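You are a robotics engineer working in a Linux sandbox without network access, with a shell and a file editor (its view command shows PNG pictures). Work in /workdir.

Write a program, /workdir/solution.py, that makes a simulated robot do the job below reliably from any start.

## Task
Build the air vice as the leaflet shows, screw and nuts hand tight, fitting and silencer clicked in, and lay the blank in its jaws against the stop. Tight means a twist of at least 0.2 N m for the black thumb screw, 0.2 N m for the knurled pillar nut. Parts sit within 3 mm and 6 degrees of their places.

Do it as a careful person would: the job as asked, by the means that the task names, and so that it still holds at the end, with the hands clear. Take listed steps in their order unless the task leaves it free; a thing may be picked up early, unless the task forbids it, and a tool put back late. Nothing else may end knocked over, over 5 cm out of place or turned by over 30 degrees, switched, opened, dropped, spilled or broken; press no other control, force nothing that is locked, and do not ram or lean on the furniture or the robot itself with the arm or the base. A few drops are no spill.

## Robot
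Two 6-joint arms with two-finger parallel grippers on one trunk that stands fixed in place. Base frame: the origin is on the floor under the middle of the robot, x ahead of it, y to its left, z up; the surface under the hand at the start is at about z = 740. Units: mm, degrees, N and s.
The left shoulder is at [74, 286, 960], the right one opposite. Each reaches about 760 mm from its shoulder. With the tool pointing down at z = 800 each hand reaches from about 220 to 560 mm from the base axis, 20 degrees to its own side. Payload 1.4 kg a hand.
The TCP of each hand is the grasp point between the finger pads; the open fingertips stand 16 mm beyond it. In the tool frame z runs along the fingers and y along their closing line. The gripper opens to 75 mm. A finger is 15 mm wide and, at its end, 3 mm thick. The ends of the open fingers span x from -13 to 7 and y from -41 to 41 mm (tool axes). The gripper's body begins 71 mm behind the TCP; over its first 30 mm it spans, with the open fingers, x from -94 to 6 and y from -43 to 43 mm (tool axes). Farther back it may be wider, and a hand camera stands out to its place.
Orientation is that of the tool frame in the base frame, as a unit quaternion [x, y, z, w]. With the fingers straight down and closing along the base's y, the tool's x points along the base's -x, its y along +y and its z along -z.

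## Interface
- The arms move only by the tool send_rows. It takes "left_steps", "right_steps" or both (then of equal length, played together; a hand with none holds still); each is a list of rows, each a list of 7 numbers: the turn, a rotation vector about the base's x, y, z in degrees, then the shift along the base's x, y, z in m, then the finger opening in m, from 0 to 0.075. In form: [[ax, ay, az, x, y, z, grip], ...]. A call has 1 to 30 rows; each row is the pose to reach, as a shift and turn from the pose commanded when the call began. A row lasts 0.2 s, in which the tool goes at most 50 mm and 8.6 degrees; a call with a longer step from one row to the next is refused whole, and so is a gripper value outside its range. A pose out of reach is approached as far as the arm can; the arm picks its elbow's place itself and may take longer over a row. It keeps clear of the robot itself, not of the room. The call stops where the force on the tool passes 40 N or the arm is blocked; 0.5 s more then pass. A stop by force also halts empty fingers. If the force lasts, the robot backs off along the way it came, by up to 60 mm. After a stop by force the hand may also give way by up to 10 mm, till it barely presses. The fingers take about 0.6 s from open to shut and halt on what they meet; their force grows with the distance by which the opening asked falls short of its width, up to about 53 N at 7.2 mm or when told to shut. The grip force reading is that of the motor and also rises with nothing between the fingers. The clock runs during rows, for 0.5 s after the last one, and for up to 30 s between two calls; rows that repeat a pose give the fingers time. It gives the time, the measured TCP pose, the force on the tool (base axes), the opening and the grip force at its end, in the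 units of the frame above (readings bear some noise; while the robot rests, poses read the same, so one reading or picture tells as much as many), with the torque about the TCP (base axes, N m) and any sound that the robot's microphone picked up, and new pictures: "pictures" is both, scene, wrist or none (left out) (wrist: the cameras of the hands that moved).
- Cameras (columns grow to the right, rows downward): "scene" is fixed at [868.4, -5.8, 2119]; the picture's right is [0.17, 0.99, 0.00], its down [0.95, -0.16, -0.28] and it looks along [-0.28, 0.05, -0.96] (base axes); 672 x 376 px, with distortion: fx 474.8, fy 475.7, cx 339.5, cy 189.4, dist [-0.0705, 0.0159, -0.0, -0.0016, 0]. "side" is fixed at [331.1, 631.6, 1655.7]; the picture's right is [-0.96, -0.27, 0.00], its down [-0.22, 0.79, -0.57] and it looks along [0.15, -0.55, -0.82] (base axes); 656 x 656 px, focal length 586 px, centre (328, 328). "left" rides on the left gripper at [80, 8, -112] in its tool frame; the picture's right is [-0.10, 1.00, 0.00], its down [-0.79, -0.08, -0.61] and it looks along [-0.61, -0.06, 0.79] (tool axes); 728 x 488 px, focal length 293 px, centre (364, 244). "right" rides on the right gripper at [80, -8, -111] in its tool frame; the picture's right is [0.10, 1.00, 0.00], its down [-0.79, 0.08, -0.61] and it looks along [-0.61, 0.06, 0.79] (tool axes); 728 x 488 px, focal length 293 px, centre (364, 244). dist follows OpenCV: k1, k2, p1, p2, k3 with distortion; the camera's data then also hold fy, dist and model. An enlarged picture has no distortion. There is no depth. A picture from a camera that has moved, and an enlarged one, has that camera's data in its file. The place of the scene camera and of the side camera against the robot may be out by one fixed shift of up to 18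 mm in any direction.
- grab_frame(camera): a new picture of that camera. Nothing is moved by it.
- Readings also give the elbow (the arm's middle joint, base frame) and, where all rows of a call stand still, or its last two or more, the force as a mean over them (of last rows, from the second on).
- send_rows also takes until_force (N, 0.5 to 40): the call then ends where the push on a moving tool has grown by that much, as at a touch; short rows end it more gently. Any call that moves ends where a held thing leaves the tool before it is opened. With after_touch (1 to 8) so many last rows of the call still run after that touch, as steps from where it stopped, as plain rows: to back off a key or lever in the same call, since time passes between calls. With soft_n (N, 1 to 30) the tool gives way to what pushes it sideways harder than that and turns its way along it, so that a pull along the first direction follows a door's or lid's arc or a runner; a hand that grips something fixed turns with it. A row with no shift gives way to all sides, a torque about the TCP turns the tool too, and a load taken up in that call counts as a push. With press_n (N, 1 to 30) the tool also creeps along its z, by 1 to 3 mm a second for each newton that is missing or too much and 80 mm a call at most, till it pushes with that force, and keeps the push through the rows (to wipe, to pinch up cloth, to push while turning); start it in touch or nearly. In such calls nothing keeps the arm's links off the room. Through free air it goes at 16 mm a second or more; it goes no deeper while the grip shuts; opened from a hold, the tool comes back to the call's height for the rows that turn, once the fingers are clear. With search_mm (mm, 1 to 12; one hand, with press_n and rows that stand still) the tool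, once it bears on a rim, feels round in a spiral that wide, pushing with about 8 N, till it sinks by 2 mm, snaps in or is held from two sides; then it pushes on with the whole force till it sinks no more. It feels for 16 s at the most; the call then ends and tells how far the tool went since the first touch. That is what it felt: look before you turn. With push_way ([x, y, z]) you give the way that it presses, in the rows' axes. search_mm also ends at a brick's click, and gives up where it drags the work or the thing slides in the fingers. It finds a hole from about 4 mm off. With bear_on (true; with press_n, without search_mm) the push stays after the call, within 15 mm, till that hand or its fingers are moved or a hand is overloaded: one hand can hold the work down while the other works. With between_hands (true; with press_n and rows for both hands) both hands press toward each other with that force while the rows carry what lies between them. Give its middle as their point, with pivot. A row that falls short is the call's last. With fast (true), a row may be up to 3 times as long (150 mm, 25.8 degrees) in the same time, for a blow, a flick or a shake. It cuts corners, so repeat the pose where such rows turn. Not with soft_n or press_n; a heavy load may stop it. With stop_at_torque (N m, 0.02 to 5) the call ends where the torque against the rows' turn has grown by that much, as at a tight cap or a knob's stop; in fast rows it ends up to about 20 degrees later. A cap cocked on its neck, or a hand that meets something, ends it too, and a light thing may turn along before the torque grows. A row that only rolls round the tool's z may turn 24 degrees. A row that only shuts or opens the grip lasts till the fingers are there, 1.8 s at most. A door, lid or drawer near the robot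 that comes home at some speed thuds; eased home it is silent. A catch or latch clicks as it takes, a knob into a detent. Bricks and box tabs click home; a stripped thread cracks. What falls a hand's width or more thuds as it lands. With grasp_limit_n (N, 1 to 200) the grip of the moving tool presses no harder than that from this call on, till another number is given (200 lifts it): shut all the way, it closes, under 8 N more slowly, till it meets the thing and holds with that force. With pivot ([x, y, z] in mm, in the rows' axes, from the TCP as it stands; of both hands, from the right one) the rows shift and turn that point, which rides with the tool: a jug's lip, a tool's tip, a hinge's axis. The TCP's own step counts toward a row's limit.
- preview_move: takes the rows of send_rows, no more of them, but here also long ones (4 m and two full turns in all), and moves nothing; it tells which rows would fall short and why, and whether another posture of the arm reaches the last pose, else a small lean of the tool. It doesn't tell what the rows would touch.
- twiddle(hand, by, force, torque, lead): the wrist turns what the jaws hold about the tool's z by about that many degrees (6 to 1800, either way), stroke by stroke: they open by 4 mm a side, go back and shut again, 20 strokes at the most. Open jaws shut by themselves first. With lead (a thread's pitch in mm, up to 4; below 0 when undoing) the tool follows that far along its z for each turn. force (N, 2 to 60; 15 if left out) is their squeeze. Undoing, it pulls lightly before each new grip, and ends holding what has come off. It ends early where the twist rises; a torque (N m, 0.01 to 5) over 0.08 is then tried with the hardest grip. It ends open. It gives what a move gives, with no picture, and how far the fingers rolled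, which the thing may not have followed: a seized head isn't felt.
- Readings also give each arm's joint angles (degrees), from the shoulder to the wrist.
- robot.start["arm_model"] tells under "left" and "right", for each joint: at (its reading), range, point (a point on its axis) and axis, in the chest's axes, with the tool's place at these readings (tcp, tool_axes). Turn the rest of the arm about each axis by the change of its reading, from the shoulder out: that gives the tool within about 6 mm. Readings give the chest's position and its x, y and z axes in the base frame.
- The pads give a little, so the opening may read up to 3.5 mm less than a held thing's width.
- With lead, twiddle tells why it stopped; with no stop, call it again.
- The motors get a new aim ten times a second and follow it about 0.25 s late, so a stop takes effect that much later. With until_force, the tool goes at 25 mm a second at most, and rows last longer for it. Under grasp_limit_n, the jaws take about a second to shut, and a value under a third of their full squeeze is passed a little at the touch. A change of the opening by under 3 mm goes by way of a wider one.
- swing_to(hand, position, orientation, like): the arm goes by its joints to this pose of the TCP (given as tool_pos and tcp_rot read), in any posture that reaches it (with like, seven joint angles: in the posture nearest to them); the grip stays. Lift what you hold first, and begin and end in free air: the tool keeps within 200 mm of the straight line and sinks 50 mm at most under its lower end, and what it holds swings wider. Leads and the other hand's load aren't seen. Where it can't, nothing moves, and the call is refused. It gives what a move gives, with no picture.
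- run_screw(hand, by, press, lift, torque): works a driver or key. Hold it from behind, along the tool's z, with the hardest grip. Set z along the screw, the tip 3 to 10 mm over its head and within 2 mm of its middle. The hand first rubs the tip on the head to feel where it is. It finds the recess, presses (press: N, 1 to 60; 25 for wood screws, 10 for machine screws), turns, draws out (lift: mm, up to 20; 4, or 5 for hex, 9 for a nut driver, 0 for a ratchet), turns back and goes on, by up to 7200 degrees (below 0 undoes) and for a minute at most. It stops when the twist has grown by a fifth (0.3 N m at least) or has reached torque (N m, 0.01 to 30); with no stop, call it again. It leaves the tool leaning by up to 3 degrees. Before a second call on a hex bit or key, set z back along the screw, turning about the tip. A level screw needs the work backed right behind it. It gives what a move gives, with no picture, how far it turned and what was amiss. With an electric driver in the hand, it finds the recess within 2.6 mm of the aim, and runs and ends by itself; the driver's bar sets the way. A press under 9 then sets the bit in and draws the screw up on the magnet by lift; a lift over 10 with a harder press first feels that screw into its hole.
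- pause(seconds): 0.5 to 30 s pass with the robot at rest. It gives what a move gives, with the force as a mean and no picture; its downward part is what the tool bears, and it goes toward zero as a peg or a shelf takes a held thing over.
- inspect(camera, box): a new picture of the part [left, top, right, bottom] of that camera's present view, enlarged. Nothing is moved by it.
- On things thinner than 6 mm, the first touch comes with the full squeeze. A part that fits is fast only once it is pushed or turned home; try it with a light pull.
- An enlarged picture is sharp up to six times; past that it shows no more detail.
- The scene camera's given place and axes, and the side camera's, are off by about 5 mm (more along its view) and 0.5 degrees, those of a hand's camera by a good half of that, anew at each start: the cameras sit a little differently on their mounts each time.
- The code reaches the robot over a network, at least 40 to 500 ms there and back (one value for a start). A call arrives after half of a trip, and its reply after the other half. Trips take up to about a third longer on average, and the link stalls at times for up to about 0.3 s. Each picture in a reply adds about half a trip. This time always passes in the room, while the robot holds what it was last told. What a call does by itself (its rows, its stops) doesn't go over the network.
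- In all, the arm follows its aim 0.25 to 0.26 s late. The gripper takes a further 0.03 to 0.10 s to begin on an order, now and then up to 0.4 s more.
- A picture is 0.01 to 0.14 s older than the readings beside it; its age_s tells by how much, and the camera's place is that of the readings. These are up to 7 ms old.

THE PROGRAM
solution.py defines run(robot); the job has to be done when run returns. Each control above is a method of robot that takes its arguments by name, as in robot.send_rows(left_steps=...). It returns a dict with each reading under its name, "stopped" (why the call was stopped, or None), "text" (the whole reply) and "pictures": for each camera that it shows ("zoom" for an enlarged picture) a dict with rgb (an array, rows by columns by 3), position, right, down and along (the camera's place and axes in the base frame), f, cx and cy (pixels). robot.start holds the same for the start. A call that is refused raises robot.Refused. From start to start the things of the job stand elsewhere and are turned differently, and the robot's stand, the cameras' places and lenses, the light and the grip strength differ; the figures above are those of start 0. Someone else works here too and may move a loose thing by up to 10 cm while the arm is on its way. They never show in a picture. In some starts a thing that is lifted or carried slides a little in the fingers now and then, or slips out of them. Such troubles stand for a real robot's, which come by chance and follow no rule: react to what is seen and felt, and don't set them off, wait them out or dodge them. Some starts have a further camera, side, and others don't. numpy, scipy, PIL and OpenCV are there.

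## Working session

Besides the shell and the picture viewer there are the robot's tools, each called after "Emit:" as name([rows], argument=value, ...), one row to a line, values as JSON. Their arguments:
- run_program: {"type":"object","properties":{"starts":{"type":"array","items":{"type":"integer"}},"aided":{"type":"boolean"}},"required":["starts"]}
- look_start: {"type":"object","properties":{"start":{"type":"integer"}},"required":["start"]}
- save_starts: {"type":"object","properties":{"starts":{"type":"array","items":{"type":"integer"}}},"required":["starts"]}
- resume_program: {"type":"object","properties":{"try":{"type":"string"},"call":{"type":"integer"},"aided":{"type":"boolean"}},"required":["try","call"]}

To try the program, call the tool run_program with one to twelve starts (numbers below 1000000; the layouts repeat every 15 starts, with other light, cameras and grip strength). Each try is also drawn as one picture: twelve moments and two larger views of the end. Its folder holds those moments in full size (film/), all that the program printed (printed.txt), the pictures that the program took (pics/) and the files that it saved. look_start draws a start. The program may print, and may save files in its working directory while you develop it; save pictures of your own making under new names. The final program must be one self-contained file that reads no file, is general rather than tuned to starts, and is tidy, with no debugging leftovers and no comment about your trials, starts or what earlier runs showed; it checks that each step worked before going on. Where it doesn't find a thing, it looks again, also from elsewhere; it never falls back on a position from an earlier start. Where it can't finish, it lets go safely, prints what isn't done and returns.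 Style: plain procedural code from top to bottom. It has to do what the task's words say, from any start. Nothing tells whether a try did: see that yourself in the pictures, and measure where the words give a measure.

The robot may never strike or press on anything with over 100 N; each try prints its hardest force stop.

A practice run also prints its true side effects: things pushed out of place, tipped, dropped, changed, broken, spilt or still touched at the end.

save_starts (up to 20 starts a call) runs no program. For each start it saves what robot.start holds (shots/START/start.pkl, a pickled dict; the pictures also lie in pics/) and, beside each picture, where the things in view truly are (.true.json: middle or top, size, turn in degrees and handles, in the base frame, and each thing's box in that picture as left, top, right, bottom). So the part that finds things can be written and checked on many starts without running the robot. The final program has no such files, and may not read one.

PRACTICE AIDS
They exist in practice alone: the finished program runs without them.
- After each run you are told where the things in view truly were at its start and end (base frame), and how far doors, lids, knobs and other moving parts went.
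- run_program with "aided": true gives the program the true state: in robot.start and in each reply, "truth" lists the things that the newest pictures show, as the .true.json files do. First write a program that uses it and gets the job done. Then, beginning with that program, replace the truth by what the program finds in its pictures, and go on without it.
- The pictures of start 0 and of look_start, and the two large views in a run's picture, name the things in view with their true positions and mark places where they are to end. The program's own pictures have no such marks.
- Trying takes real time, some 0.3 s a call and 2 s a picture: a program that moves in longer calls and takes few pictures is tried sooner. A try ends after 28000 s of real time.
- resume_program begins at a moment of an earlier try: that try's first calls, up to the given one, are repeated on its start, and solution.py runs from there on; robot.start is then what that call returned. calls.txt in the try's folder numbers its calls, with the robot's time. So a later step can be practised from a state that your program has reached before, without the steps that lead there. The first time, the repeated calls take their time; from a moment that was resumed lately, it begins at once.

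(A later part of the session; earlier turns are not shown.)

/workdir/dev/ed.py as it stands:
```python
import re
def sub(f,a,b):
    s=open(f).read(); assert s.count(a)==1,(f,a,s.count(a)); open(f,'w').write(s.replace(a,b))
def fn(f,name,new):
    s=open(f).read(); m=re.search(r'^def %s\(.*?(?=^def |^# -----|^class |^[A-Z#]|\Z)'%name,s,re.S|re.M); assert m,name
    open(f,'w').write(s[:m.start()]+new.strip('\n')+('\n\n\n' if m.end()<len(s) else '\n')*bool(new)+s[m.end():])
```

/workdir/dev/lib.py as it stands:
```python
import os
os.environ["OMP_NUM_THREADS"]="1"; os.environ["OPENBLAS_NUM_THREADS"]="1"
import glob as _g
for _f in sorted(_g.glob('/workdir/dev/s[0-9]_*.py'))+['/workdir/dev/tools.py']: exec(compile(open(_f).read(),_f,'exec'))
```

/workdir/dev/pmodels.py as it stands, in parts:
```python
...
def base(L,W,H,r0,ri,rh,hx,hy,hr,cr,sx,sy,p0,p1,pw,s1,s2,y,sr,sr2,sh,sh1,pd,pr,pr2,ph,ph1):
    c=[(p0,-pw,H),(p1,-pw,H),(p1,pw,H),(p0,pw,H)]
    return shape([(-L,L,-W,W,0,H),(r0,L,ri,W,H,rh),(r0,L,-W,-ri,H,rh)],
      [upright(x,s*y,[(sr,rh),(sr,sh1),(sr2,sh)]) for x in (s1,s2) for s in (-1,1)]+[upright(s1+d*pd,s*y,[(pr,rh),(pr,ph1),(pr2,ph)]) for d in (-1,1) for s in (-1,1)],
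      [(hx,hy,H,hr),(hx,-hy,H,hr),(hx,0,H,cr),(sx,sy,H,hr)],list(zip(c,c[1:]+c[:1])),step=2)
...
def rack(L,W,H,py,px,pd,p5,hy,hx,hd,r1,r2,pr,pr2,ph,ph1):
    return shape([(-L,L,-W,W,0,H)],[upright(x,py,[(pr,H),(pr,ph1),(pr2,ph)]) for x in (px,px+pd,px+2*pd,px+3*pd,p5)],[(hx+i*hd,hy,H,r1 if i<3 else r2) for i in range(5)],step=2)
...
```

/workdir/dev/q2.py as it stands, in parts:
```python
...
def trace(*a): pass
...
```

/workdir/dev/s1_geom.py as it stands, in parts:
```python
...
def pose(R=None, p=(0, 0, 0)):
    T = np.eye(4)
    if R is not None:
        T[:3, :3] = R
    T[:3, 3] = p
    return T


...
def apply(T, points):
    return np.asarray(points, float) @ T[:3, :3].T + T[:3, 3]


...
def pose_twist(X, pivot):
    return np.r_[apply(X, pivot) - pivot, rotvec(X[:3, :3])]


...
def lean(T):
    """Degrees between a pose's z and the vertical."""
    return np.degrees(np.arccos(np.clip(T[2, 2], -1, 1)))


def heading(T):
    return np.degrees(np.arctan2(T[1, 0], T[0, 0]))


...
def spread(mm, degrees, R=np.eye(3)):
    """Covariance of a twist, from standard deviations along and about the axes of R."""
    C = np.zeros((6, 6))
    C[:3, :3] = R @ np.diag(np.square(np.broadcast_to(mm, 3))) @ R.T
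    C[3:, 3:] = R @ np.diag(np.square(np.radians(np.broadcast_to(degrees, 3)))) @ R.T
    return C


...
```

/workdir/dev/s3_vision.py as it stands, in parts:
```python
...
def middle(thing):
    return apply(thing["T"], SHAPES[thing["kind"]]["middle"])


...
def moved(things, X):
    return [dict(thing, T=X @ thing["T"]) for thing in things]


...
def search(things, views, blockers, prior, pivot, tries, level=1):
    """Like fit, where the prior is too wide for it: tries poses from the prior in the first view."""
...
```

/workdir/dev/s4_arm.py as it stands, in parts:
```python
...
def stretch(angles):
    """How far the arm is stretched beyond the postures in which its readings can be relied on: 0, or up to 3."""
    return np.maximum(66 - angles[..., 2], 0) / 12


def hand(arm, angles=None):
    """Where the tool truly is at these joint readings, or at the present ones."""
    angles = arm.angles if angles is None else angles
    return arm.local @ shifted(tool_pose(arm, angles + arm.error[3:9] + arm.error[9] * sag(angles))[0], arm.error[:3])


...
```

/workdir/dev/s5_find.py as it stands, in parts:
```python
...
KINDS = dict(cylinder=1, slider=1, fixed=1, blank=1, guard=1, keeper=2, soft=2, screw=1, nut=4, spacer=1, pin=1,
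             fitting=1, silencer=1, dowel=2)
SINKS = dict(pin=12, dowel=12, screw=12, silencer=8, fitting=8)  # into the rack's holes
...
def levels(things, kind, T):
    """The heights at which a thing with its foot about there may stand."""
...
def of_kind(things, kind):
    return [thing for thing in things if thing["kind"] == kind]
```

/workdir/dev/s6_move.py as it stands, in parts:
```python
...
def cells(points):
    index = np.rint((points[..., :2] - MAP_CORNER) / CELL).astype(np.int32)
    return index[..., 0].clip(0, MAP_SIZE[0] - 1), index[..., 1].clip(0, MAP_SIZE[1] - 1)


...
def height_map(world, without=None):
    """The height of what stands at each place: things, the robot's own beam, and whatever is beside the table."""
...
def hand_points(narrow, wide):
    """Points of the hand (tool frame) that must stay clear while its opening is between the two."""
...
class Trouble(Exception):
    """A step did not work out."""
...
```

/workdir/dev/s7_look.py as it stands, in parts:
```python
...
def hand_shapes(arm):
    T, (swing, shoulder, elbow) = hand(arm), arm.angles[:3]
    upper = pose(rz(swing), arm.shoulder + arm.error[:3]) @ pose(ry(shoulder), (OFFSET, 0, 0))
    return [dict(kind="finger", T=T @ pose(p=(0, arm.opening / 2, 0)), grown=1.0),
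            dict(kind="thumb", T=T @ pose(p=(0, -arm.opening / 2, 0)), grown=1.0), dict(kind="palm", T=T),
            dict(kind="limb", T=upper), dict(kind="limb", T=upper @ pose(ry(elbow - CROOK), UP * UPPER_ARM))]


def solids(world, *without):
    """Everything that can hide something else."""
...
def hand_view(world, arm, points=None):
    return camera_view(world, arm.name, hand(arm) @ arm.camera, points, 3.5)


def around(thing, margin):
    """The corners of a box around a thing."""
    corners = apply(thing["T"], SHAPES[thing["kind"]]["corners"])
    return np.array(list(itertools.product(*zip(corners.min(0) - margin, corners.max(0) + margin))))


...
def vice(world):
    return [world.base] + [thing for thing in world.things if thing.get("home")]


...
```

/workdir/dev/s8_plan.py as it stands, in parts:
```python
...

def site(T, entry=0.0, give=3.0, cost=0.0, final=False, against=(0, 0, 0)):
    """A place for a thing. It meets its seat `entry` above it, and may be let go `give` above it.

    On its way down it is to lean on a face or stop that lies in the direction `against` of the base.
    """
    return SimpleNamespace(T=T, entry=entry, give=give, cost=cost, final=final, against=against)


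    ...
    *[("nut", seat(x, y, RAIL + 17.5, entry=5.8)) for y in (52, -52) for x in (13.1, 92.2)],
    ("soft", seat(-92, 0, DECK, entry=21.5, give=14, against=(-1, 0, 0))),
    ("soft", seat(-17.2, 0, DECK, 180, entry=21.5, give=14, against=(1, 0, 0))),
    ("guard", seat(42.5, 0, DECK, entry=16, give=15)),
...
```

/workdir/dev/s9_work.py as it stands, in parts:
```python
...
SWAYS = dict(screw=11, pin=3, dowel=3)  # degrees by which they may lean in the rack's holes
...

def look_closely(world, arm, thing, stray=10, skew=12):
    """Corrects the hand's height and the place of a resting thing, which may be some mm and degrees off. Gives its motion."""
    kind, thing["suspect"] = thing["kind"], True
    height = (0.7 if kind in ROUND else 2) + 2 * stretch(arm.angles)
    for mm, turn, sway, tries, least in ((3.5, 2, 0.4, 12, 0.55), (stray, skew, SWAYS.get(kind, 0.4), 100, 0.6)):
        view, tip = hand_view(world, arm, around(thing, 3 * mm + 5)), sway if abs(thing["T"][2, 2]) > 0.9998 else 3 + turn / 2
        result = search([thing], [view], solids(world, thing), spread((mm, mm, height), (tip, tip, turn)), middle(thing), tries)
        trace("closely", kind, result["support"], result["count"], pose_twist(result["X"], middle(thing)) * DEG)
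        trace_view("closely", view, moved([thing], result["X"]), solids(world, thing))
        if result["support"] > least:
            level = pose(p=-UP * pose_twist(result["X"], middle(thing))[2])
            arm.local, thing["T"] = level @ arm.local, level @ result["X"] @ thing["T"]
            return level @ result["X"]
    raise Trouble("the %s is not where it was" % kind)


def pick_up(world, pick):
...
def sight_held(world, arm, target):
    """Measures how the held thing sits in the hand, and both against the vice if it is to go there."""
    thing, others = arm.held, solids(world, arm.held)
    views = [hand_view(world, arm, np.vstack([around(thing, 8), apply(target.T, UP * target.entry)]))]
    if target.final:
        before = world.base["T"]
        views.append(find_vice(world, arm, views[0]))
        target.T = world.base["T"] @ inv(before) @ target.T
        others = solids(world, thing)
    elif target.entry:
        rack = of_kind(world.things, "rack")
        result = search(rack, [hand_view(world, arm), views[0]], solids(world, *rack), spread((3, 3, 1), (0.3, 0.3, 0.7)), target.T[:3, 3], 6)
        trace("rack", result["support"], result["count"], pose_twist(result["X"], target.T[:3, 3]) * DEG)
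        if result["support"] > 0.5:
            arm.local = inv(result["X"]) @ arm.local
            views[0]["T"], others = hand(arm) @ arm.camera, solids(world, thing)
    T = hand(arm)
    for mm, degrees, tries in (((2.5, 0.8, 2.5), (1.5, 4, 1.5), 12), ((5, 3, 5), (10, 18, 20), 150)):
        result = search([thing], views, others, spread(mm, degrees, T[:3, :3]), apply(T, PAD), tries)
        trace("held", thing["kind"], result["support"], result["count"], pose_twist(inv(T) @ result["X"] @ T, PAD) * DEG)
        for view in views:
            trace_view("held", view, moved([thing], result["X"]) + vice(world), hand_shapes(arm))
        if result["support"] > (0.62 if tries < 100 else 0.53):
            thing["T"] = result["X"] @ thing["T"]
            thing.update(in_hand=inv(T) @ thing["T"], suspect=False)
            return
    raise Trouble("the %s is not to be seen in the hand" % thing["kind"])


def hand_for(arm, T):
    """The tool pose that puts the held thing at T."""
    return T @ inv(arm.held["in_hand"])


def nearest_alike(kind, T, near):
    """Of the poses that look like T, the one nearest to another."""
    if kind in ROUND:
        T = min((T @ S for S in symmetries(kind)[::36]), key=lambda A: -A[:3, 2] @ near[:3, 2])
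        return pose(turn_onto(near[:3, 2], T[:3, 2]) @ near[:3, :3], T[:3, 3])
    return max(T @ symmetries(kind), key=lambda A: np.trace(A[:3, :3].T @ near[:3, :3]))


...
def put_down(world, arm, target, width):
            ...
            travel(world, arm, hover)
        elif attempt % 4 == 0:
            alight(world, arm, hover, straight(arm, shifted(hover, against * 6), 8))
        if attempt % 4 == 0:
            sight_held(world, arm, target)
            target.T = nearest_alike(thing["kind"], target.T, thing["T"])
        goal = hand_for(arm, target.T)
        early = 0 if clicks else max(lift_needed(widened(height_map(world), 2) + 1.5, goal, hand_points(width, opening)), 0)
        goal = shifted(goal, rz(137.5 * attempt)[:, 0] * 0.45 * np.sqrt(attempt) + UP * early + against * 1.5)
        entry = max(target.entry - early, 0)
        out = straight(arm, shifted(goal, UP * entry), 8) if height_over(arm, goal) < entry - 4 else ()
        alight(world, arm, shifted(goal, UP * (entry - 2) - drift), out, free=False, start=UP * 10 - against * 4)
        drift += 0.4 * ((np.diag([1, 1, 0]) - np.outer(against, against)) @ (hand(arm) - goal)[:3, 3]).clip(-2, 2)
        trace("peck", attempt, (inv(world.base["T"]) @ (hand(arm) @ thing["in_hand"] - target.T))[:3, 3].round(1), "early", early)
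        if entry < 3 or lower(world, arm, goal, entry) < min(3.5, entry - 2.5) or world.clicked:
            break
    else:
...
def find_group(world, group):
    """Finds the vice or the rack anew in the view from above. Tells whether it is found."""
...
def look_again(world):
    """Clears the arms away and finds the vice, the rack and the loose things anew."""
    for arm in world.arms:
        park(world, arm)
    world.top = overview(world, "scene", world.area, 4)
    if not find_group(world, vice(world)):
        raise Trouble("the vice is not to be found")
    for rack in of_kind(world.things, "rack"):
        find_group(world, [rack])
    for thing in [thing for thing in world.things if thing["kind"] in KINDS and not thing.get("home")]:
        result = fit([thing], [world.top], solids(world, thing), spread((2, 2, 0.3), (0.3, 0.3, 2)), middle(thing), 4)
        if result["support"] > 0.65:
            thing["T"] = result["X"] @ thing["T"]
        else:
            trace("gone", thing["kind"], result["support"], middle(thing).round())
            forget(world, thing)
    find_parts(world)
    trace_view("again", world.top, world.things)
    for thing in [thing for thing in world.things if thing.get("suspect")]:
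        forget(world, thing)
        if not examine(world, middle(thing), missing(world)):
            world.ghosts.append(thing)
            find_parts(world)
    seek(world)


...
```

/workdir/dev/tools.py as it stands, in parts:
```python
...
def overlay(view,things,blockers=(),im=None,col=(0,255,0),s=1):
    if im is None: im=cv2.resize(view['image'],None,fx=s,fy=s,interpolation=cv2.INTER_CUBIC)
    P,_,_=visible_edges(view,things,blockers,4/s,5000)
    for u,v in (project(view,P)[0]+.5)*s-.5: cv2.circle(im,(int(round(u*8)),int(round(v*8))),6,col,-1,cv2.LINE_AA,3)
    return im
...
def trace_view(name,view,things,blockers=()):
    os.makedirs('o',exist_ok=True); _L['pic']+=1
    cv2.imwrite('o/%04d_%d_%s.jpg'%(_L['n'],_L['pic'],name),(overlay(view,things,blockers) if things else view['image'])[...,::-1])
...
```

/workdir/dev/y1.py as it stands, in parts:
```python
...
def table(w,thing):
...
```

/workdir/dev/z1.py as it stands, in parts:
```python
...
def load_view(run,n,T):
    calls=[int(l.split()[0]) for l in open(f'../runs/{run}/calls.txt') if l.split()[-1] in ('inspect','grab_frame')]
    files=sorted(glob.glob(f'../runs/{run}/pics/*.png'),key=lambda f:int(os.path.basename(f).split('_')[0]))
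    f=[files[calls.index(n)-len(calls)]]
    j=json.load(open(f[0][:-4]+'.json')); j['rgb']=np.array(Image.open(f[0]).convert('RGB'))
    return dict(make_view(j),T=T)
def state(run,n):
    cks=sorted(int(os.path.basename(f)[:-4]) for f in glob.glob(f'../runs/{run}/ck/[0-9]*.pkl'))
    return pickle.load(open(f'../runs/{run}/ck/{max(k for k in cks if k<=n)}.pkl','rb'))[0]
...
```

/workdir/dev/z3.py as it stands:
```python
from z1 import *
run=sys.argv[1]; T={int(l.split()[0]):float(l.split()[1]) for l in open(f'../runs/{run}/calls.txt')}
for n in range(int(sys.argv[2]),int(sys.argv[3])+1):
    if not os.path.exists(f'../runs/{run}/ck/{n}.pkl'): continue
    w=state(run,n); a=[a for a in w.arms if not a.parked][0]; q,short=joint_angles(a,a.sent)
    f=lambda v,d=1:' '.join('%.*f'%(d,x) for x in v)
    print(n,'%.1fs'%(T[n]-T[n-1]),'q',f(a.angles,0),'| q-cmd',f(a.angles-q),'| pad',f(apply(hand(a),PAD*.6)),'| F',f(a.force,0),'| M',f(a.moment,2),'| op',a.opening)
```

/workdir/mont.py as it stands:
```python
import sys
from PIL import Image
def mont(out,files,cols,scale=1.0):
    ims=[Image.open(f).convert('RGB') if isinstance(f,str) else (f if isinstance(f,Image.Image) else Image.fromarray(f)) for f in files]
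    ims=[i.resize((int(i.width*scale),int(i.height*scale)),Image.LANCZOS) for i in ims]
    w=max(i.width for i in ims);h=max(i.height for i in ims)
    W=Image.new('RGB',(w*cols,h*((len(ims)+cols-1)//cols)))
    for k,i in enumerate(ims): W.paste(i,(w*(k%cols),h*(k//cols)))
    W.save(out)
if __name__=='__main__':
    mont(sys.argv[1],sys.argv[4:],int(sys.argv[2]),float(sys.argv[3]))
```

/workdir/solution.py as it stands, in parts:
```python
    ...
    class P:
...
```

```bash
cd /workdir/dev; cat >> s3_vision.py <<'E'


def locate(thing, views, blockers, likely, possible, pivot):
    """Searches for a thing within a likely prior and, unless it is plainly there, within a wider one too."""
    near = search([thing], views, blockers, likely, pivot, 12)
    if near["support"] > 0.8:
        return near
    far = search([thing], views, blockers, possible, pivot, 150)
    return far if far["support"] * min(1, far["count"] / (0.7 * near["count"] + 1)) > near["support"] + 0.07 else near
E
python3 - <<'E'
from ed import *
f='s9_work.py'
fn(f,'look_closely','''def look_closely(world, arm, thing, stray=10, skew=12):
    """Corrects the hand's height and the place of a resting thing, which may be some mm and degrees off. Gives its motion."""
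    kind, thing["suspect"] = thing["kind"], True
    height = (0.7 if kind in ROUND else 2) + 2 * stretch(arm.angles)
    tip, sway = (0.4, SWAYS.get(kind, 0.4)) if abs(thing["T"][2, 2]) > 0.9998 else (4, 9)
    view = hand_view(world, arm, around(thing, 2.5 * stray))
    result = locate(thing, [view], solids(world, thing), spread((3.5, 3.5, height), (tip, tip, 2)),
                    spread((stray, stray, height), (sway, sway, skew)), middle(thing))
    trace("closely", kind, result["support"], result["count"], pose_twist(result["X"], middle(thing)) * DEG)
    trace_view("closely", view, moved([thing], result["X"]), solids(world, thing))
    if result["support"] < 0.56:
        raise Trouble("the %s is not where it was" % kind)
    level = pose(p=-UP * pose_twist(result["X"], middle(thing))[2])
    arm.local, thing["T"] = level @ arm.local, level @ result["X"] @ thing["T"]
    return level @ result["X"]
''')
s=open(f).read()
a=s.index('    for mm, degrees, tries in (((2.5, 0.8, 2.5)'); b=s.index('def hand_for')
s=s[:a]+'''    result = locate(thing, views, others, spread((2.5, 0.8, 2.5), (1.5, 4, 1.5), T[:3, :3]),
                    spread((6, 2, 6), (6, 15, 15), T[:3, :3]), apply(T, PAD))
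    trace("held", thing["kind"], result["support"], result["count"], pose_twist(inv(T) @ result["X"] @ T, PAD) * DEG)
    for view in views:
        trace_view("held", view, moved([thing], result["X"]) + vice(world), hand_shapes(arm))
    if result["support"] < 0.52:
        raise Trouble("the %s is not to be seen in the hand" % thing["kind"])
    thing["T"] = result["X"] @ thing["T"]
    thing.update(in_hand=inv(T) @ thing["T"], suspect=False)


'''+s[b:]
open(f,'w').write(s)
E
cat build.py; cat > y2.py <<'E'
from z1 import *
def again(run,lo=0,hi=9999,kinds=None):
    seen=set()
    for l in open(f'../runs/{run}/log.txt'):
        m=re.match(r'\[(\d+) .*?\] (closely|held) (\w+) (\S+) \d+ \[(.*?)\]',l)
        if not m or not lo<=int(m[1])<=hi or float(m[4])>0.8: continue
        n=int(m[1]); cks=sorted(int(os.path.basename(f)[:-4]) for f in glob.glob(f'../runs/{run}/ck/[0-9]*.pkl'))
        c=max(k for k in cks if k<=n)
        if c in seen: continue
        seen.add(c); w=state(run,n); arm=[a for a in w.arms if not a.parked][0]; t0=time.time()
        v=load_view(run,c+1,hand(arm)@arm.camera); T=hand(arm)
        if m[2]=='closely':
            th=min(of_kind(w.things,m[3]),key=lambda t:np.linalg.norm(middle(t)-T[:3,3])); kind=m[3]
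            height = (0.7 if kind in ROUND else 2) + 2 * stretch(arm.angles)
            tip, sway = (0.4, SWAYS.get(kind, 0.4)) if abs(th["T"][2, 2]) > 0.9998 else (4, 9)
            r=locate(th,[v],solids(w,th),spread((3.5,3.5,height),(tip,tip,2)),spread((10,10,height),(sway,sway,12)),middle(th)); tw=pose_twist(r['X'],middle(th))
        else:
            th=arm.held; o=solids(w,th)
            r=locate(th,[v],o,spread((2.5, 0.8, 2.5), (1.5, 4, 1.5), T[:3, :3]),spread((6, 2, 6), (6, 15, 15), T[:3, :3]),apply(T,PAD)); tw=pose_twist(inv(T)@r['X']@T,PAD)
        if abs(r['support']-float(m[4]))>0.04 or r['support']<0.62: print(run[-2:],n,m[2],m[3],'%s>%.2f'%(m[4],r['support']),(tw*DEG).round(1),'%.1fs'%(time.time()-t0))
        cv2.imwrite('../v/t%s_%d.jpg'%(run[-2:],n),overlay(v,moved([th],r['X']),solids(w,th))[...,::-1])
if __name__=='__main__':
    for run in sys.argv[1:]: again(run)
E
python3 y2.py 041_start49 041_start41 041_start45 041_start38
```

```text
import ast,glob,sys,re
src=''.join(open(f).read() for f in sorted(glob.glob('/workdir/dev/s[0-9]_*.py')))
lines=src.split('\n'); drop=set()
def is_trace(n):
    if isinstance(n,ast.Expr) and isinstance(n.value,ast.Call) and getattr(n.value.func,'id','') in ('trace','trace_view'): return True
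    return isinstance(n,(ast.For,ast.If)) and all(is_trace(b) for b in n.body) and not n.orelse
for n in ast.walk(ast.parse(src)):
    if is_trace(n): drop|=set(range(n.lineno-1,n.end_lineno))
out='\n'.join(l for i,l in enumerate(lines) if i not in drop)
out=re.sub(r'\n{4,}','\n\n\n',out).rstrip('\n')+'\n'
assert not re.search(r'\btrace(_view)?\(|DEG',out.replace('np.trace(',''))
compile(out,'x','exec'); open(sys.argv[1] if len(sys.argv)>1 else '/workdir/solution.py','w').write(out); print(len(out.split('\n')),'lines')
49 959 closely guard 0.58>0.71 [-3.9 16.  -3.2  1.5 -1.2 -0.6] 1.0s
49 1063 closely pin 0.36>0.73 [ -3.3   6.   -1.7  -6.3  -1.4 -17.8] 0.6s
49 1066 closely pin 0.61>0.61 [ 2.6 -4.6 -0.4  6.6  1.1 -0. ] 0.7s
49 1132 held pin 0.62>0.62 [ 4.   0.   3.2  0.1  1.9 -0.1] 1.0s
49 1143 held pin 0.70>0.82 [ 2.1  0.1 12.8  1.7  1.8  2.1] 1.2s
41 231 closely cylinder 0.12>0.12 [2.4 4.1 3.5 0.5 0.1 1.6] 0.9s
41 581 held silencer 0.57>0.57 [ 0.6  0.1 -1.5 -1.4  1.7 -0. ] 1.1s
41 593 held silencer 0.53>0.54 [-1.8  0.4  3.3 -1.7  1.6  0.1] 1.1s
45 193 closely slider 0.22>0.22 [ 1.8 -0.3  2.1 -0.1  0.1  3.6] 0.8s
45 592 held nut 0.59>0.67 [ 1.1 -0.3 -0.9  9.6  2.  -0.6] 0.8s
38 244 closely keeper 0.42>0.92 [-15.9   3.    2.    0.   -0.1   5.1] 0.9s
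38 308 closely nut 0.57>0.57 [ 0.7 -1.6  0.1 -0.3  0.4  0. ] 1.1s
38 386 closely nut 0.48>0.65 [-1.8 -1.1 -3.2  1.1 -1.  -3.7] 1.0s
38 389 closely nut 0.51>0.63 [ 1.2  1.6 -3.8 -1.3 -5.7 -6.5] 1.0s
38 392 closely nut 0.47>0.58 [ 0.  -1.2 -3.7 -1.4  3.8  2.7] 0.6s
38 395 closely nut 0.51>0.64 [ 0.3  0.7 -3.6 -1.4  0.1 -0.9] 0.6s
38 398 closely nut 0.53>0.62 [ 1.1  0.3 -3.6 -1.5 -0.2 -1.2] 0.8s
```

```bash
cd /workdir; grep "bearings right" runs/041_start49/log.txt | sed -E 's/ +/ /g; s/[0-9]+s [0-9]+r//; s/bearings right//' | cut -c1-140 | awk 'NR>3' | head -32; python3 mont.py v/m.png 3 0.7 v/t38_386.jpg v/t38_308.jpg v/t41_581.jpg v/t49_959.jpg v/t45_592.jpg v/t49_1063.jpg
```

```text
[22 ]  0.89 528 [ 0.16 -0.65 0.01 -0.08 0.13 0.06] [-26.94 3.05 -1.26 -0.76 -0.56 -0.71 -4.25 -0.1 1.57 0.19]
[24 ]  0.89 741 [ 0.25 0.56 -0.58 0.05 -0.05 0.06] [-26.85 3.23 -0.67 -0.76 -0.55 -0.58 -4.43 -0.11 1.56 0.2 ]
[313 ]  0.85 635 [-1.61 0.16 -1.04 -0.07 0.12 0.17] [-27.75 3.19 0.5 -0.81 -0.48 -0.87 -4.6 -0.15 1.48 0.32]
[321 ]  0.84 627 [-0.03 1.44 -0.18 0.26 0.05 0.19] [-27.25 2.65 0.44 -0.72 -0.45 -0.83 -4.59 -0.15 1.56 0.3 ]
[643 ]  0.84 599 [ 0.29 -0.56 0.55 -0.18 0.08 -0.38] [-27.06 2.69 0.42 -0.71 -0.47 -0.82 -4.54 -0.12 1.62 0.29]
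[650 ]  0.84 685 [ 0.06 0.43 0.27 -0.25 0.04 -0.19] [-26.77 2.61 0.53 -0.67 -0.48 -0.79 -4.54 -0.07 1.67 0.3 ]
[653 ]  0.82 355 [ 0.4 0.96 0.54 -0.07 -0.12 -0.26] [-26.99 2.4 0.82 -0.65 -0.36 -0.94 -4.5 -0.04 1.7 0.29]
[727 ]  0.85 711 [-0.71 -0.43 0.43 -0.17 -0.07 -0.36] [-27.11 2.94 0.68 -0.7 -0.45 -0.86 -4.52 -0.03 1.69 0.3 ]
[734 ]  0.87 743 [-0.23 0. 0.28 -0. -0.04 -0.19] [-27.08 3.1 0.53 -0.72 -0.49 -0.82 -4.51 -0.03 1.69 0.3 ]
[737 ]  0.86 342 [-0.41 0.61 0.75 0.02 -0.07 -0.03] [-27.09 3.17 0.58 -0.72 -0.49 -0.79 -4.52 -0.03 1.69 0.29]
[774 ]  0.86 341 [ 0.01 0.13 0.54 0.01 -0.05 -0.1 ] [-27.1 3.16 0.62 -0.72 -0.48 -0.78 -4.52 -0.03 1.7 0.29]
[845 ]  0.88 339 [ 0.01 0.15 0.31 0.01 -0.1 -0.07] [-27.11 3.17 0.62 -0.71 -0.48 -0.78 -4.52 -0.02 1.7 0.28]
[892 ]  0.87 334 [-0.15 0.47 0.4 0.03 -0.05 -0.09] [-27.07 3.2 0.6 -0.71 -0.49 -0.76 -4.52 -0.02 1.71 0.28]
[917 ]  0.85 373 [ 0.32 0.82 -1.29 0.02 0.19 0.01] [-27.41 3.9 0.76 -0.8 -0.45 -0.71 -4.56 -0.08 1.63 0.26]
[925 ]  0.84 508 [ 0.05 0.93 -1.31 -0.02 0.04 0.07] [-27.59 4.12 0.91 -0.83 -0.4 -0.7 -4.6 -0.1 1.6 0.26]
[1001 ]  0.84 650 [ 0.04 -0.7 0.23 0.06 -0.07 -0.2 ] [-27.65 4.14 0.89 -0.84 -0.39 -0.7 -4.59 -0.1 1.6 0.25]
[1013 ]  0.85 650 [-0.65 0.26 -0.03 0.04 -0.02 -0.09] [-27.73 4.11 0.93 -0.84 -0.38 -0.72 -4.59 -0.1 1.61 0.25]
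[1025 ]  0.85 663 [-0.4 -0.08 0.04 0.04 -0.04 -0.05] [-27.8 4.08 0.95 -0.84 -0.36 -0.74 -4.58 -0.1 1.62 0.25]
[1037 ]  0.85 658 [-0.44 -0.09 -0.1 -0.02 -0.02 -0.08] [-27.89 4.06 0.99 -0.84 -0.35 -0.77 -4.58 -0.09 1.62 0.26]
[1044 ]  0.81 644 [ 0.07 -0.26 -0.2 0.04 0. -0.16] [-27.9 4.05 1.02 -0.84 -0.35 -0.78 -4.58 -0.09 1.62 0.26]
[1053 ]  0.79 888 [-0.59 0.78 0.04 -0.04 -0.05 -0.02] [-27.93 4.09 1.09 -0.84 -0.35 -0.77 -4.6 -0.09 1.62 0.26]
[1061 ]  0.80 693 [-0.1 1.4 -0.08 -0.09 -0.09 -0.01] [-27.92 4.07 0.99 -0.83 -0.33 -0.78 -4.57 -0.08 1.63 0.25]
[1073 ]  0.84 622 [ 0.7 -1.41 -0.28 0.05 0.02 0.07] [-27.81 4. 0.93 -0.82 -0.36 -0.75 -4.58 -0.08 1.63 0.25]
[1085 ]  0.85 578 [ 0.89 -0.89 -0.22 -0.07 -0. -0.05] [-27.75 4.02 0.79 -0.83 -0.38 -0.75 -4.57 -0.08 1.63 0.25]
[1097 ]  0.85 595 [ 1.31 -1.02 -0.21 -0.05 -0.02 -0.02] [-27.7 4.12 0.55 -0.84 -0.42 -0.74 -4.54 -0.08 1.61 0.26]
[1109 ]  0.83 610 [ 1.21 -0.98 -0.18 -0.03 -0.06 0. ] [-27.62 4.24 0.38 -0.86 -0.47 -0.71 -4.54 -0.09 1.6 0.26]
[1121 ]  0.83 623 [ 1.07 -0.98 -0.28 0.01 0.02 0.01] [-27.54 4.31 0.28 -0.87 -0.5 -0.69 -4.55 -0.09 1.59 0.26]
[1203 ]  0.82 498 [ 0.84 -1.31 0.12 -0.24 0.21 -0.09] [-27.47 3.98 0.63 -0.84 -0.41 -0.71 -4.54 -0.07 1.62 0.25]
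[1210 ]  0.77 438 [ 1.19 -1.21 0.03 0.01 0. -0.07] [-27.54 3.89 0.62 -0.84 -0.38 -0.76 -4.51 -0.07 1.62 0.25]
```

View /workdir/v/m.png

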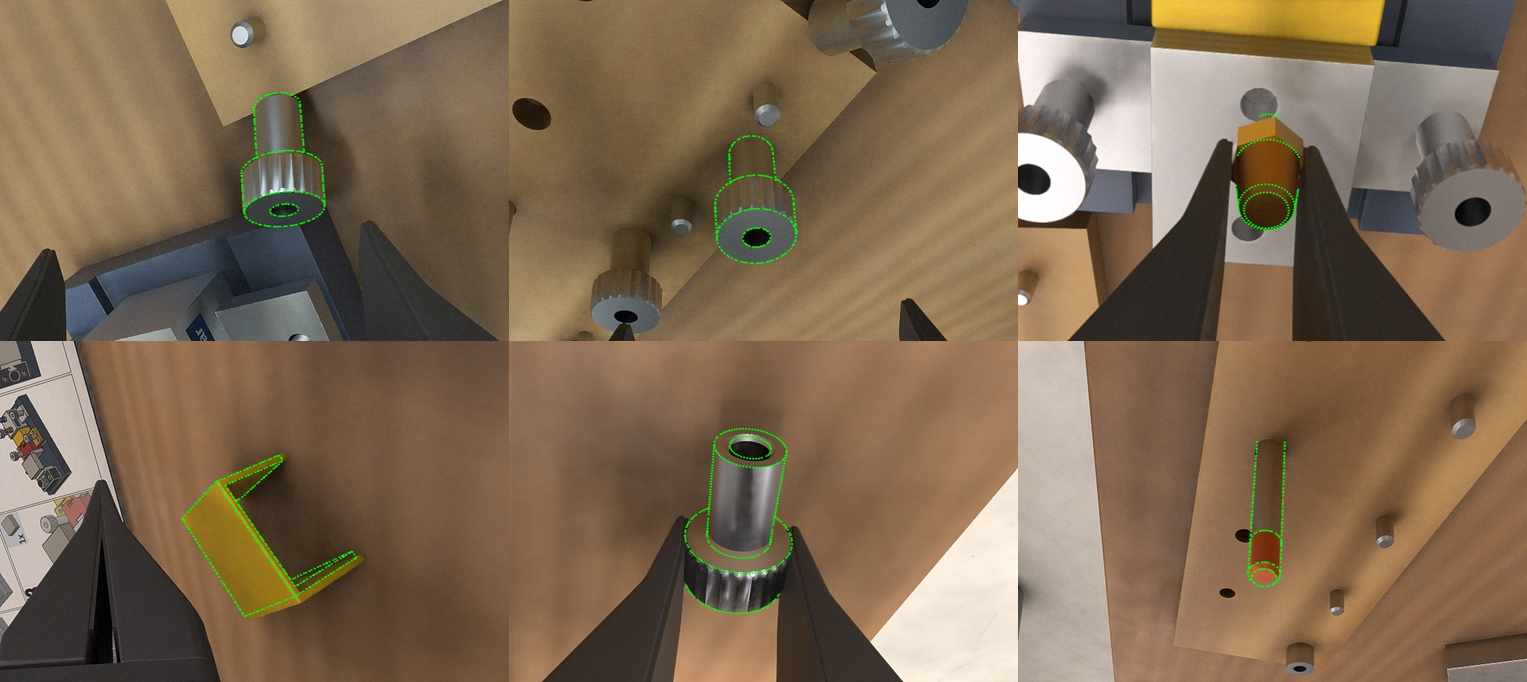

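```bash
cd /workdir/dev; python3 - <<'E'
from z1 import *
run='041_start49'; V=[]
for n in (1063,1066):
    w=state(run,n); arm=w.arms[1]; v=load_view(run,n,hand(arm)@arm.camera); rack=of_kind(w.things,'rack')
    r=search(rack,[v],solids(w,*rack),spread((8,8,8),(.3,.3,1)),middle(rack[0]),24); print('rack',r['support'],pose_twist(r['X'],middle(rack[0]))*DEG, v['T'][:3,3].round(),arm.angles)
    v['T']=inv(r['X'])@v['T']; V.append(v)
    print(middle(of_kind(w.things,'pin')[0]),lean(of_kind(w.things,'pin')[0]['T']))
w=state(run,1063); th=of_kind(w.things,'pin')[0]
r=search([th],V,solids(w,th),spread((6,6,6),(4,4,1)),middle(th),150); print(r['support'],pose_twist(r['X'],middle(th))*DEG, apply(inv(rack[0]['T'])@r['X']@th['T'],(0,0,0)),apply(inv(rack[0]['T'])@th['T'],(0,0,0)))
E
grep -n "SINKS" s*.py | head; sed -n '/^def find(/,/^def odd/p' s5_find.py
```

```text
rack 0.8792147219895994 [-2.82 -2.71 -1.29 -0.29  0.31 -0.09] [418. -58. 916.] [ 23.33  42.29  73.32  77.13  34.39 103.39]
[ 447.59 -193.54  788.98] 0.5667037136336154
rack 0.955111031179915 [-1.9   1.06 -1.4   0.14  0.2  -0.06] [ 463. -315.  931.] [  9.96  35.87  82.71  64.73 -27.99 -88.39]
[ 444.11 -187.01  788.98] 6.873787195798737
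0.9263231415741081 [  1.05  -0.16 -10.9   -0.09   0.55   0.01] [-22.28 -27.89   4.28] [-22.49 -28.6   15.18]
s5_find.py:41:SINKS = dict(pin=12, dowel=12, screw=12, silencer=8, fitting=8)  # into the rack's holes
s5_find.py:155:            if kind in SINKS and min(np.hypot(x - hole[0], y - hole[1]) for hole in RACK_HOLES) < 3:
s5_find.py:156:                found.add(RACK_TOP - SINKS[kind])
s8_plan.py:124:    depth = SINKS.get(kind)
def find(top, things, wanted, least, ghosts=()):
    """Adds to things the clearest sightings of the wanted kinds, up to their numbers. Ghosts are sightings known to be false."""
    found, taken = [], list(ghosts)
    for kind, number in wanted.items():
        if len(of_kind(things, kind)) < number:
            found += candidates(top, things, kind, number + 2)
    for thing in sorted(found, key=lambda thing: -thing["clear"]):
        if (thing["clear"] > least and len(of_kind(things, thing["kind"])) < wanted[thing["kind"]]
                and not any(overlap(top["T"][:3, 3], thing, other) for other in taken)):
            things.append(thing)
            taken.append(thing)


def odd_spots(top, things, table):
```

```bash
cd /workdir/dev; python3 - <<'E'
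from z1 import *
run='041_start49'; last=None
for n in range(45,1065,12):
    p=of_kind(state(run,n).things,'pin')
    m=middle(p[0]).round(1) if p else None
    if last is None or m is None or np.abs(m-last).max()>.3: print(n,m)
    last=m
E
grep -E "gone|examine" ../runs/041_start49/log.txt | cut -c1-120; sed -n '/^def rests/,/^def find(/p' s5_find.py | sed -n '/^def levels\|^def foot\|^def heights\|^def cand/,$p'; sed -n 145,160p s5_find.py
```

```text
45 [ 453.8 -182.2  777. ]
585 [ 447.6 -193.5  789. ]
[44 108s 117r] examine ['dowel'] [ 409. -280.  758.] dowel 0.86 [ 406. -280.  754.] 0.20
[577 1270s 1296r] gone spacer 0.17 [ 509. -318.  763.]
[577 1270s 1296r] gone nut 0.17 [ 454. -223.  774.]
[577 1270s 1296r] gone nut 0.27 [ 450. -279.  774.]
[577 1270s 1296r] gone pin 0.25 [ 454. -182.  777.]
[577 1270s 1296r] gone soft 0.10 [451.   1. 760.]
def levels(things, kind, T):
    """The heights at which a thing with its foot about there may stand."""
    found = {0}
    for rack in of_kind(things, "rack"):
        x, y, _ = apply(inv(rack["T"]), T[:3, 3])
        if abs(x) < 140 and abs(y) < 57:
            found = {RACK_TOP} | (found if abs(x) > 130 or abs(y) > 47 else set())
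            if kind in SINKS and min(np.hypot(x - hole[0], y - hole[1]) for hole in RACK_HOLES) < 3:
                found.add(RACK_TOP - SINKS[kind])
    return found


def candidates(top, things, kind, most):
    """Standing things of a kind that the view from above shows besides the known ones."""
    tint = tint_map(top, kind)
    if kind not in ("rack", "slider", "fitting", "silencer"):
        light = top["cache"]["colours"][..., 2] > (-0.2 if kind in ("dowel", "pin") else -9)
        tint = np.maximum(tint, light * (tint_map(top, "table") < 0.1) * np.where(halved(top, 1)[..., 1] > 215, 0.7, 0.4))
    tint = np.float32(tint * unexplained(top, things))
    poses = [resting(kind, ry(tilt)) for tilt in ((0, 180) if kind == "nut" else (0,))]
    seen = sorted((s for rest in poses for s in sightings(top, tint, kind, rest, most)), key=lambda s: -s[0])
    found = []
    for score, T, height, pixel in seen[:most + len(poses) - 1]:
        for level, turn in itertools.product((0, 4, 8, RACK_TOP), LOOK_ALIKE.get(kind, [0])):
            thing = dict(kind=kind, T=shifted(T, on_level(top, pixel, TABLE + level + height)), doubt=1.5)
            thing["T"] = about(rz(turn), middle(thing)) @ thing["T"]
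            if level in levels(things, kind, thing["T"]):
                result = fit([thing], [top], things, spread((3, 3, 15 if kind == "base" else 0.3), (0.3, 0.3, 5)), middle(thing), 3)
                clear = (result["support"] + score) * min(1, result["count"] / 12) - 0.1 * (lean(T) > 1)
                found.append(dict(thing, T=result["X"] @ thing["T"], clear=clear))
    return found


def inside(points, thing, grown=0.0):
    """Which points lie within the thing."""
    planes = SHAPES[thing["kind"]]["planes"]
    return (planes[..., :3] @ apply(inv(thing["T"]), points).T + planes[..., 3:] < grown).all(1).any(0)


def overlap(eye, one, other):
    """Whether two things that were seen from eye can only be two readings of the same thing."""
    def covered(a, b):
        points = apply(a["T"], SHAPES[a["kind"]]["corners"]) * 0.6 + 0.4 * middle(a)
        return hidden(eye + 1.2 * (points - eye), eye, [b]).mean() + 2 * inside(points, b).mean()
    return max(covered(one, other), covered(other, one)) > 0.45


def find(top, things, wanted, least, ghosts=()):
    return found


def levels(things, kind, T):
    """The heights at which a thing with its foot about there may stand."""
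    found = {0}
    for rack in of_kind(things, "rack"):
        x, y, _ = apply(inv(rack["T"]), T[:3, 3])
        if abs(x) < 140 and abs(y) < 57:
            found = {RACK_TOP} | (found if abs(x) > 130 or abs(y) > 47 else set())
            if kind in SINKS and min(np.hypot(x - hole[0], y - hole[1]) for hole in RACK_HOLES) < 3:
                found.add(RACK_TOP - SINKS[kind])
    return found


def candidates(top, things, kind, most):
```

```bash
cd /workdir/dev; python3 - <<'E'
from ed import *
sub('s5_find.py','''            if kind in SINKS and min(np.hypot(x - hole[0], y - hole[1]) for hole in RACK_HOLES) < 3:
                found.add(RACK_TOP - SINKS[kind])
''','''            for u, v, _, radius in RACK_HOLES if kind in SINKS else ():
                if np.hypot(x - u, y - v) < 6 and (radius > 5 or kind not in ("pin", "dowel")):
                    found = {RACK_TOP - SINKS[kind]}
''')
sub('s3_vision.py','near["support"] > 0.8:','near["support"] > 0.85:')
sub('s7_look.py','points, 3.5)','points, 2.6)')
f='s9_work.py'
sub(f,'spread((stray, stray, height), (sway','spread((stray, stray, height + 4), (sway')
sub(f,'''    level = pose(p=-UP * pose_twist(result["X"], middle(thing))[2])
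    arm.local, thing["T"] = level @ arm.local, level @ result["X"] @ thing["T"]
    return level @ result["X"]
''','''    level, before = pose(p=-UP * pose_twist(result["X"], middle(thing))[2]), thing["T"]
    arm.local, thing["T"] = level @ arm.local, nearest_alike(kind, level @ result["X"] @ before, before)
    return thing["T"] @ inv(before)
''')
sub(f,'''        find_group(world, [rack])
''','''        find_group(world, [rack] + [thing for thing in world.things if thing["kind"] in KINDS and 0 not in levels([rack], thing["kind"], thing["T"])])
''')
sub(f,'UP * early + against * 1.5)','UP * early + against * target.press)')
f='s8_plan.py'
sub(f,'final=False, against=(0, 0, 0)):','final=False, against=(0, 0, 0), press=0.0):')
sub(f,'''    On its way down it is to lean on a face or stop that lies in the direction `against` of the base.''','''    On its way down it is to touch a face or stop in the direction `against` of the base, aiming `press` beyond it.''')
sub(f,'final=final, against=against)','final=final, against=against, press=press)')
sub(f,'against=(-1, 0, 0))','against=(-1, 0, 0), press=1.5)')
sub(f,'against=(1, 0, 0))','against=(1, 0, 0), press=1.5)')
E
grep -n "levels" s*.py | cut -c1-140; cd ..; W=140 dev/G 041_start41 615 720 alight bearings vice bear group  | head -50
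```

```text
s5_find.py:148:def levels(things, kind, T):
s5_find.py:175:            if level in levels(things, kind, thing["T"]):
s7_look.py:244:    levels = [(pixel, heights[cells(on_level(world.top, pixel, TABLE + 25))]) for pixel in odd_spots(world.top, world.things,
s7_look.py:245:    spots = [on_level(world.top, pixel, max(level + 5, TABLE + 18)) for pixel, level in levels]
s8_plan.py:66:    costs, levels = np.full(len(flat), NEVER), np.zeros(len(flat), int)
s8_plan.py:77:        levels[live[total < costs[live]]] = level
s8_plan.py:79:    return costs.reshape(poses.shape[:-2]), levels.reshape(poses.shape[:-2])
s8_plan.py:150:            costs, levels = pose_costs(arm, maps, poses[:, rough], width, 4.0)
s8_plan.py:157:                                             opening=min(width + 2 * CLEARANCES[levels[i]][0], OPEN), index=(a, w)))
s9_work.py:121:            costs, levels = pose_costs(arm, maps, hand_for(arm, alike), width, some[0].give + 2)
s9_work.py:125:                best = SimpleNamespace(**dict(vars(some[i[0]]), T=alike[i], cost=costs[i], gap=CLEARANCES[levels[i]][0]))
s9_work.py:304:        costs, levels = pose_costs(arm, maps, poses, width, 2.0)
s9_work.py:310:                    best = merit, arm, poses[first:last], width + 2 * CLEARANCES[levels[first:last].min()][0]
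s9_work.py:420:        find_group(world, [rack] + [thing for thing in world.things if thing["kind"] in KINDS and 0 not in levels([rack], thi
616 gone fitting 0.53 [208. -359. 748.]
621 examine ['fitting'] [219. -356. 758.] fitting 0.83 [207. -358. 745.] 87.71
621 plan silencer right pick 0.00 direct 0.00 0.00 via 1000.00 tilt 0.04 J3 148.11
623 closely silencer 0.72 146 [1.42 0.26 -0.15 -1.57 0.11 -0.09]
625 gripped 14.40 [-0.97 -0.98 -1.12 0.05 0.19 -0.]
626 site True 0.00 [394. -169. 796.] gap 9
630 held silencer 0.75 144 [-0.29 -0.06 -0.12 0.35 1.74 -0.12]
631 peck 0 [0.2 -1.1 6.3] early 0
632 TEXT heard: snap
632 height 0.72 of 8
637 HOME? silencer 0.80 149 [-0.15 -1. 0.76 -2.99 -0.07 0.01]
637 DONE silencer
637 TROUBLE the fitting is out of reach
650 gone fitting 0.52 [207. -357. 748.]
655 examine ['fitting'] [219. -356. 758.] fitting 0.81 [207. -357. 746.] 87.30
655 TROUBLE the fitting is out of reach
668 gone fitting 0.54 [207. -357. 748.]
673 examine ['fitting'] [219. -356. 758.] fitting 0.83 [207. -357. 744.] 88.01
673 plan fitting right rough pick 19.84 direct 2000.00 0.00 via 12.19 tilt 26.07 J3 146.08
675 closely fitting 0.77 101 [2.53 0.08 -1.74 2.98 -2.72 -1.85]
676 TROUBLE the fingers have landed on something beside the fitting
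690 gone fitting 0.61 [210. -357. 748.]
695 examine ['fitting'] [219. -356. 758.] fitting 0.81 [208. -357. 747.] 88.52
695 TROUBLE the fitting is out of reach
708 gone fitting 0.55 [208. -357. 748.]
713 examine ['fitting'] [219. -356. 758.] fitting 0.82 [207. -358. 745.] 87.31
713 TROUBLE the fitting is out of reach
```

```bash
cd /workdir; W=150 dev/G 041_start41 673 676; cd dev; python3 z3.py 041_start41 674 677; cd ..; ls runs/041_start41/o/067* runs/041_start41/film | tr '\n' ' '; python3 mont.py v/m.png 2 0.9 runs/041_start41/o/0673*examine* runs/041_start41/o/0675*; cd dev; python3 - <<'E'
from z1 import *
w=state('041_start41',676); a=w.arms[1]
print(a.error, w.arms[0].error[:3], w.table.min(0))
for t in w.things:
    if not t.get('home'): print(t['kind'],middle(t).round(),t['T'][:3,2],round(heading(t['T'])))
T=hand(a); P=hand_points(28,40); W=apply(T,P); H=height_map(w); d=H[cells(W)]-W[:,2]
print(T.round(2)); 
for i in np.argsort(-d)[:4]: print(P[i],W[i].round(),d[i])
i=np.argsort(W[:,0]+1000*(W[:,2]>915))[:5]; print(P[i],W[i])
E
```

```text
673 examine ['fitting'] [219. -356. 758.] fitting 0.83 [207. -357. 744.] 88.01
673 plan fitting right rough pick 19.84 direct 2000.00 0.00 via 12.19 tilt 26.07 J3 146.08
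674 alight [-2.9 1.1 34.4 -0.2 -1.1 0.6] J3 143 True
675 closely fitting 0.77 101 [2.53 0.08 -1.74 2.98 -2.72 -1.85]
676 alight [-5.4 1.1 101.5 -3.2 1.6 2.4] J3 147 False
676 TROUBLE the fingers have landed on something beside the fitting
674 14.3s q 11 2 141 58 14 -72 | q-cmd 0.9 -7.8 -2.0 9.6 0.3 0.5 | pad 206.3 -354.5 855.1 | F 8 9 22 | M 0.33 1.03 -0.48 | op 74.9
676 0.9s q 11 2 141 58 14 -72 | q-cmd 3.6 -21.1 -6.5 30.7 2.3 2.2 | pad 206.3 -354.5 856.9 | F 7 9 22 | M 0.33 1.06 -0.52 | op 74.9
677 0.8s q 11 2 141 58 14 -72 | q-cmd 3.6 -21.1 -6.5 30.7 2.3 2.2 | pad 206.3 -354.5 856.9 | F 8 9 21 | M 0.35 1.05 -0.51 | op 74.9
runs/041_start41/o/0673_93_examine.jpg runs/041_start41/o/0673_94_examine.jpg runs/041_start41/o/0675_95_closely.jpg  runs/041_start41/film: 00_0s.png 01_65s.png 02_139s.png 03_210s.png 04_335s.png 05_502s.png 06_810s.png 07_1051s.png 08_1300s.png 09_1435s.png 10_1534s.png 11_1618s.png [13.89  0.79  1.49 -0.55 -0.67 -0.51  0.68 -1.38  3.67  0.62] [21.61  6.42 -1.34] [ 192. -744.  740.]
base [394. -95. 766.] [-0. -0.  1.] -90
leaflet [739. -63. 880.] [ 0.   -0.01  1.  ] 0
rack [ 296. -386.  755.] [0. 0. 1.] -86
blank [ 548. -492.  748.] [0.04 0.06 1.  ] -151
spacer [ 331. -497.  763.] [ 0. -0.  1.] 0
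pin [ 266. -365.  777.] [-0. -0.  1.] 0
fitting [ 210. -357.  748.] [-0.99 -0.1  -0.02] 89
[[  -0.1    -0.94   -0.32  208.25]
 [  -0.94    0.2    -0.29 -352.77]
 [   0.33    0.27   -0.9   862.29]
 [   0.      0.      0.      1.  ]]
[-6.  22.7 16. ] [ 182. -347.  852.] 58.04820725309605
[ 0.25 22.7  16.  ] [ 182. -353.  854.] 55.9699191380422
[ 6.5 22.7 16. ] [ 181. -359.  856.] 53.89163102298835
[-12.  24.   8.] [ 184. -339.  858.] 52.46274718696509
[[  6.5   22.7   16.  ]
 [  0.25  22.7   16.  ]
 [ -6.    22.7   16.  ]
 [  6.5   24.     8.  ]
 [-34.9   49.   -54.  ]] [[ 181.09 -358.9   856.11]
 [ 181.74 -353.04  854.03]
 [ 182.38 -347.18  851.95]
 [ 182.41 -356.35  863.69]
 [ 182.93 -294.86  912.69]]
```

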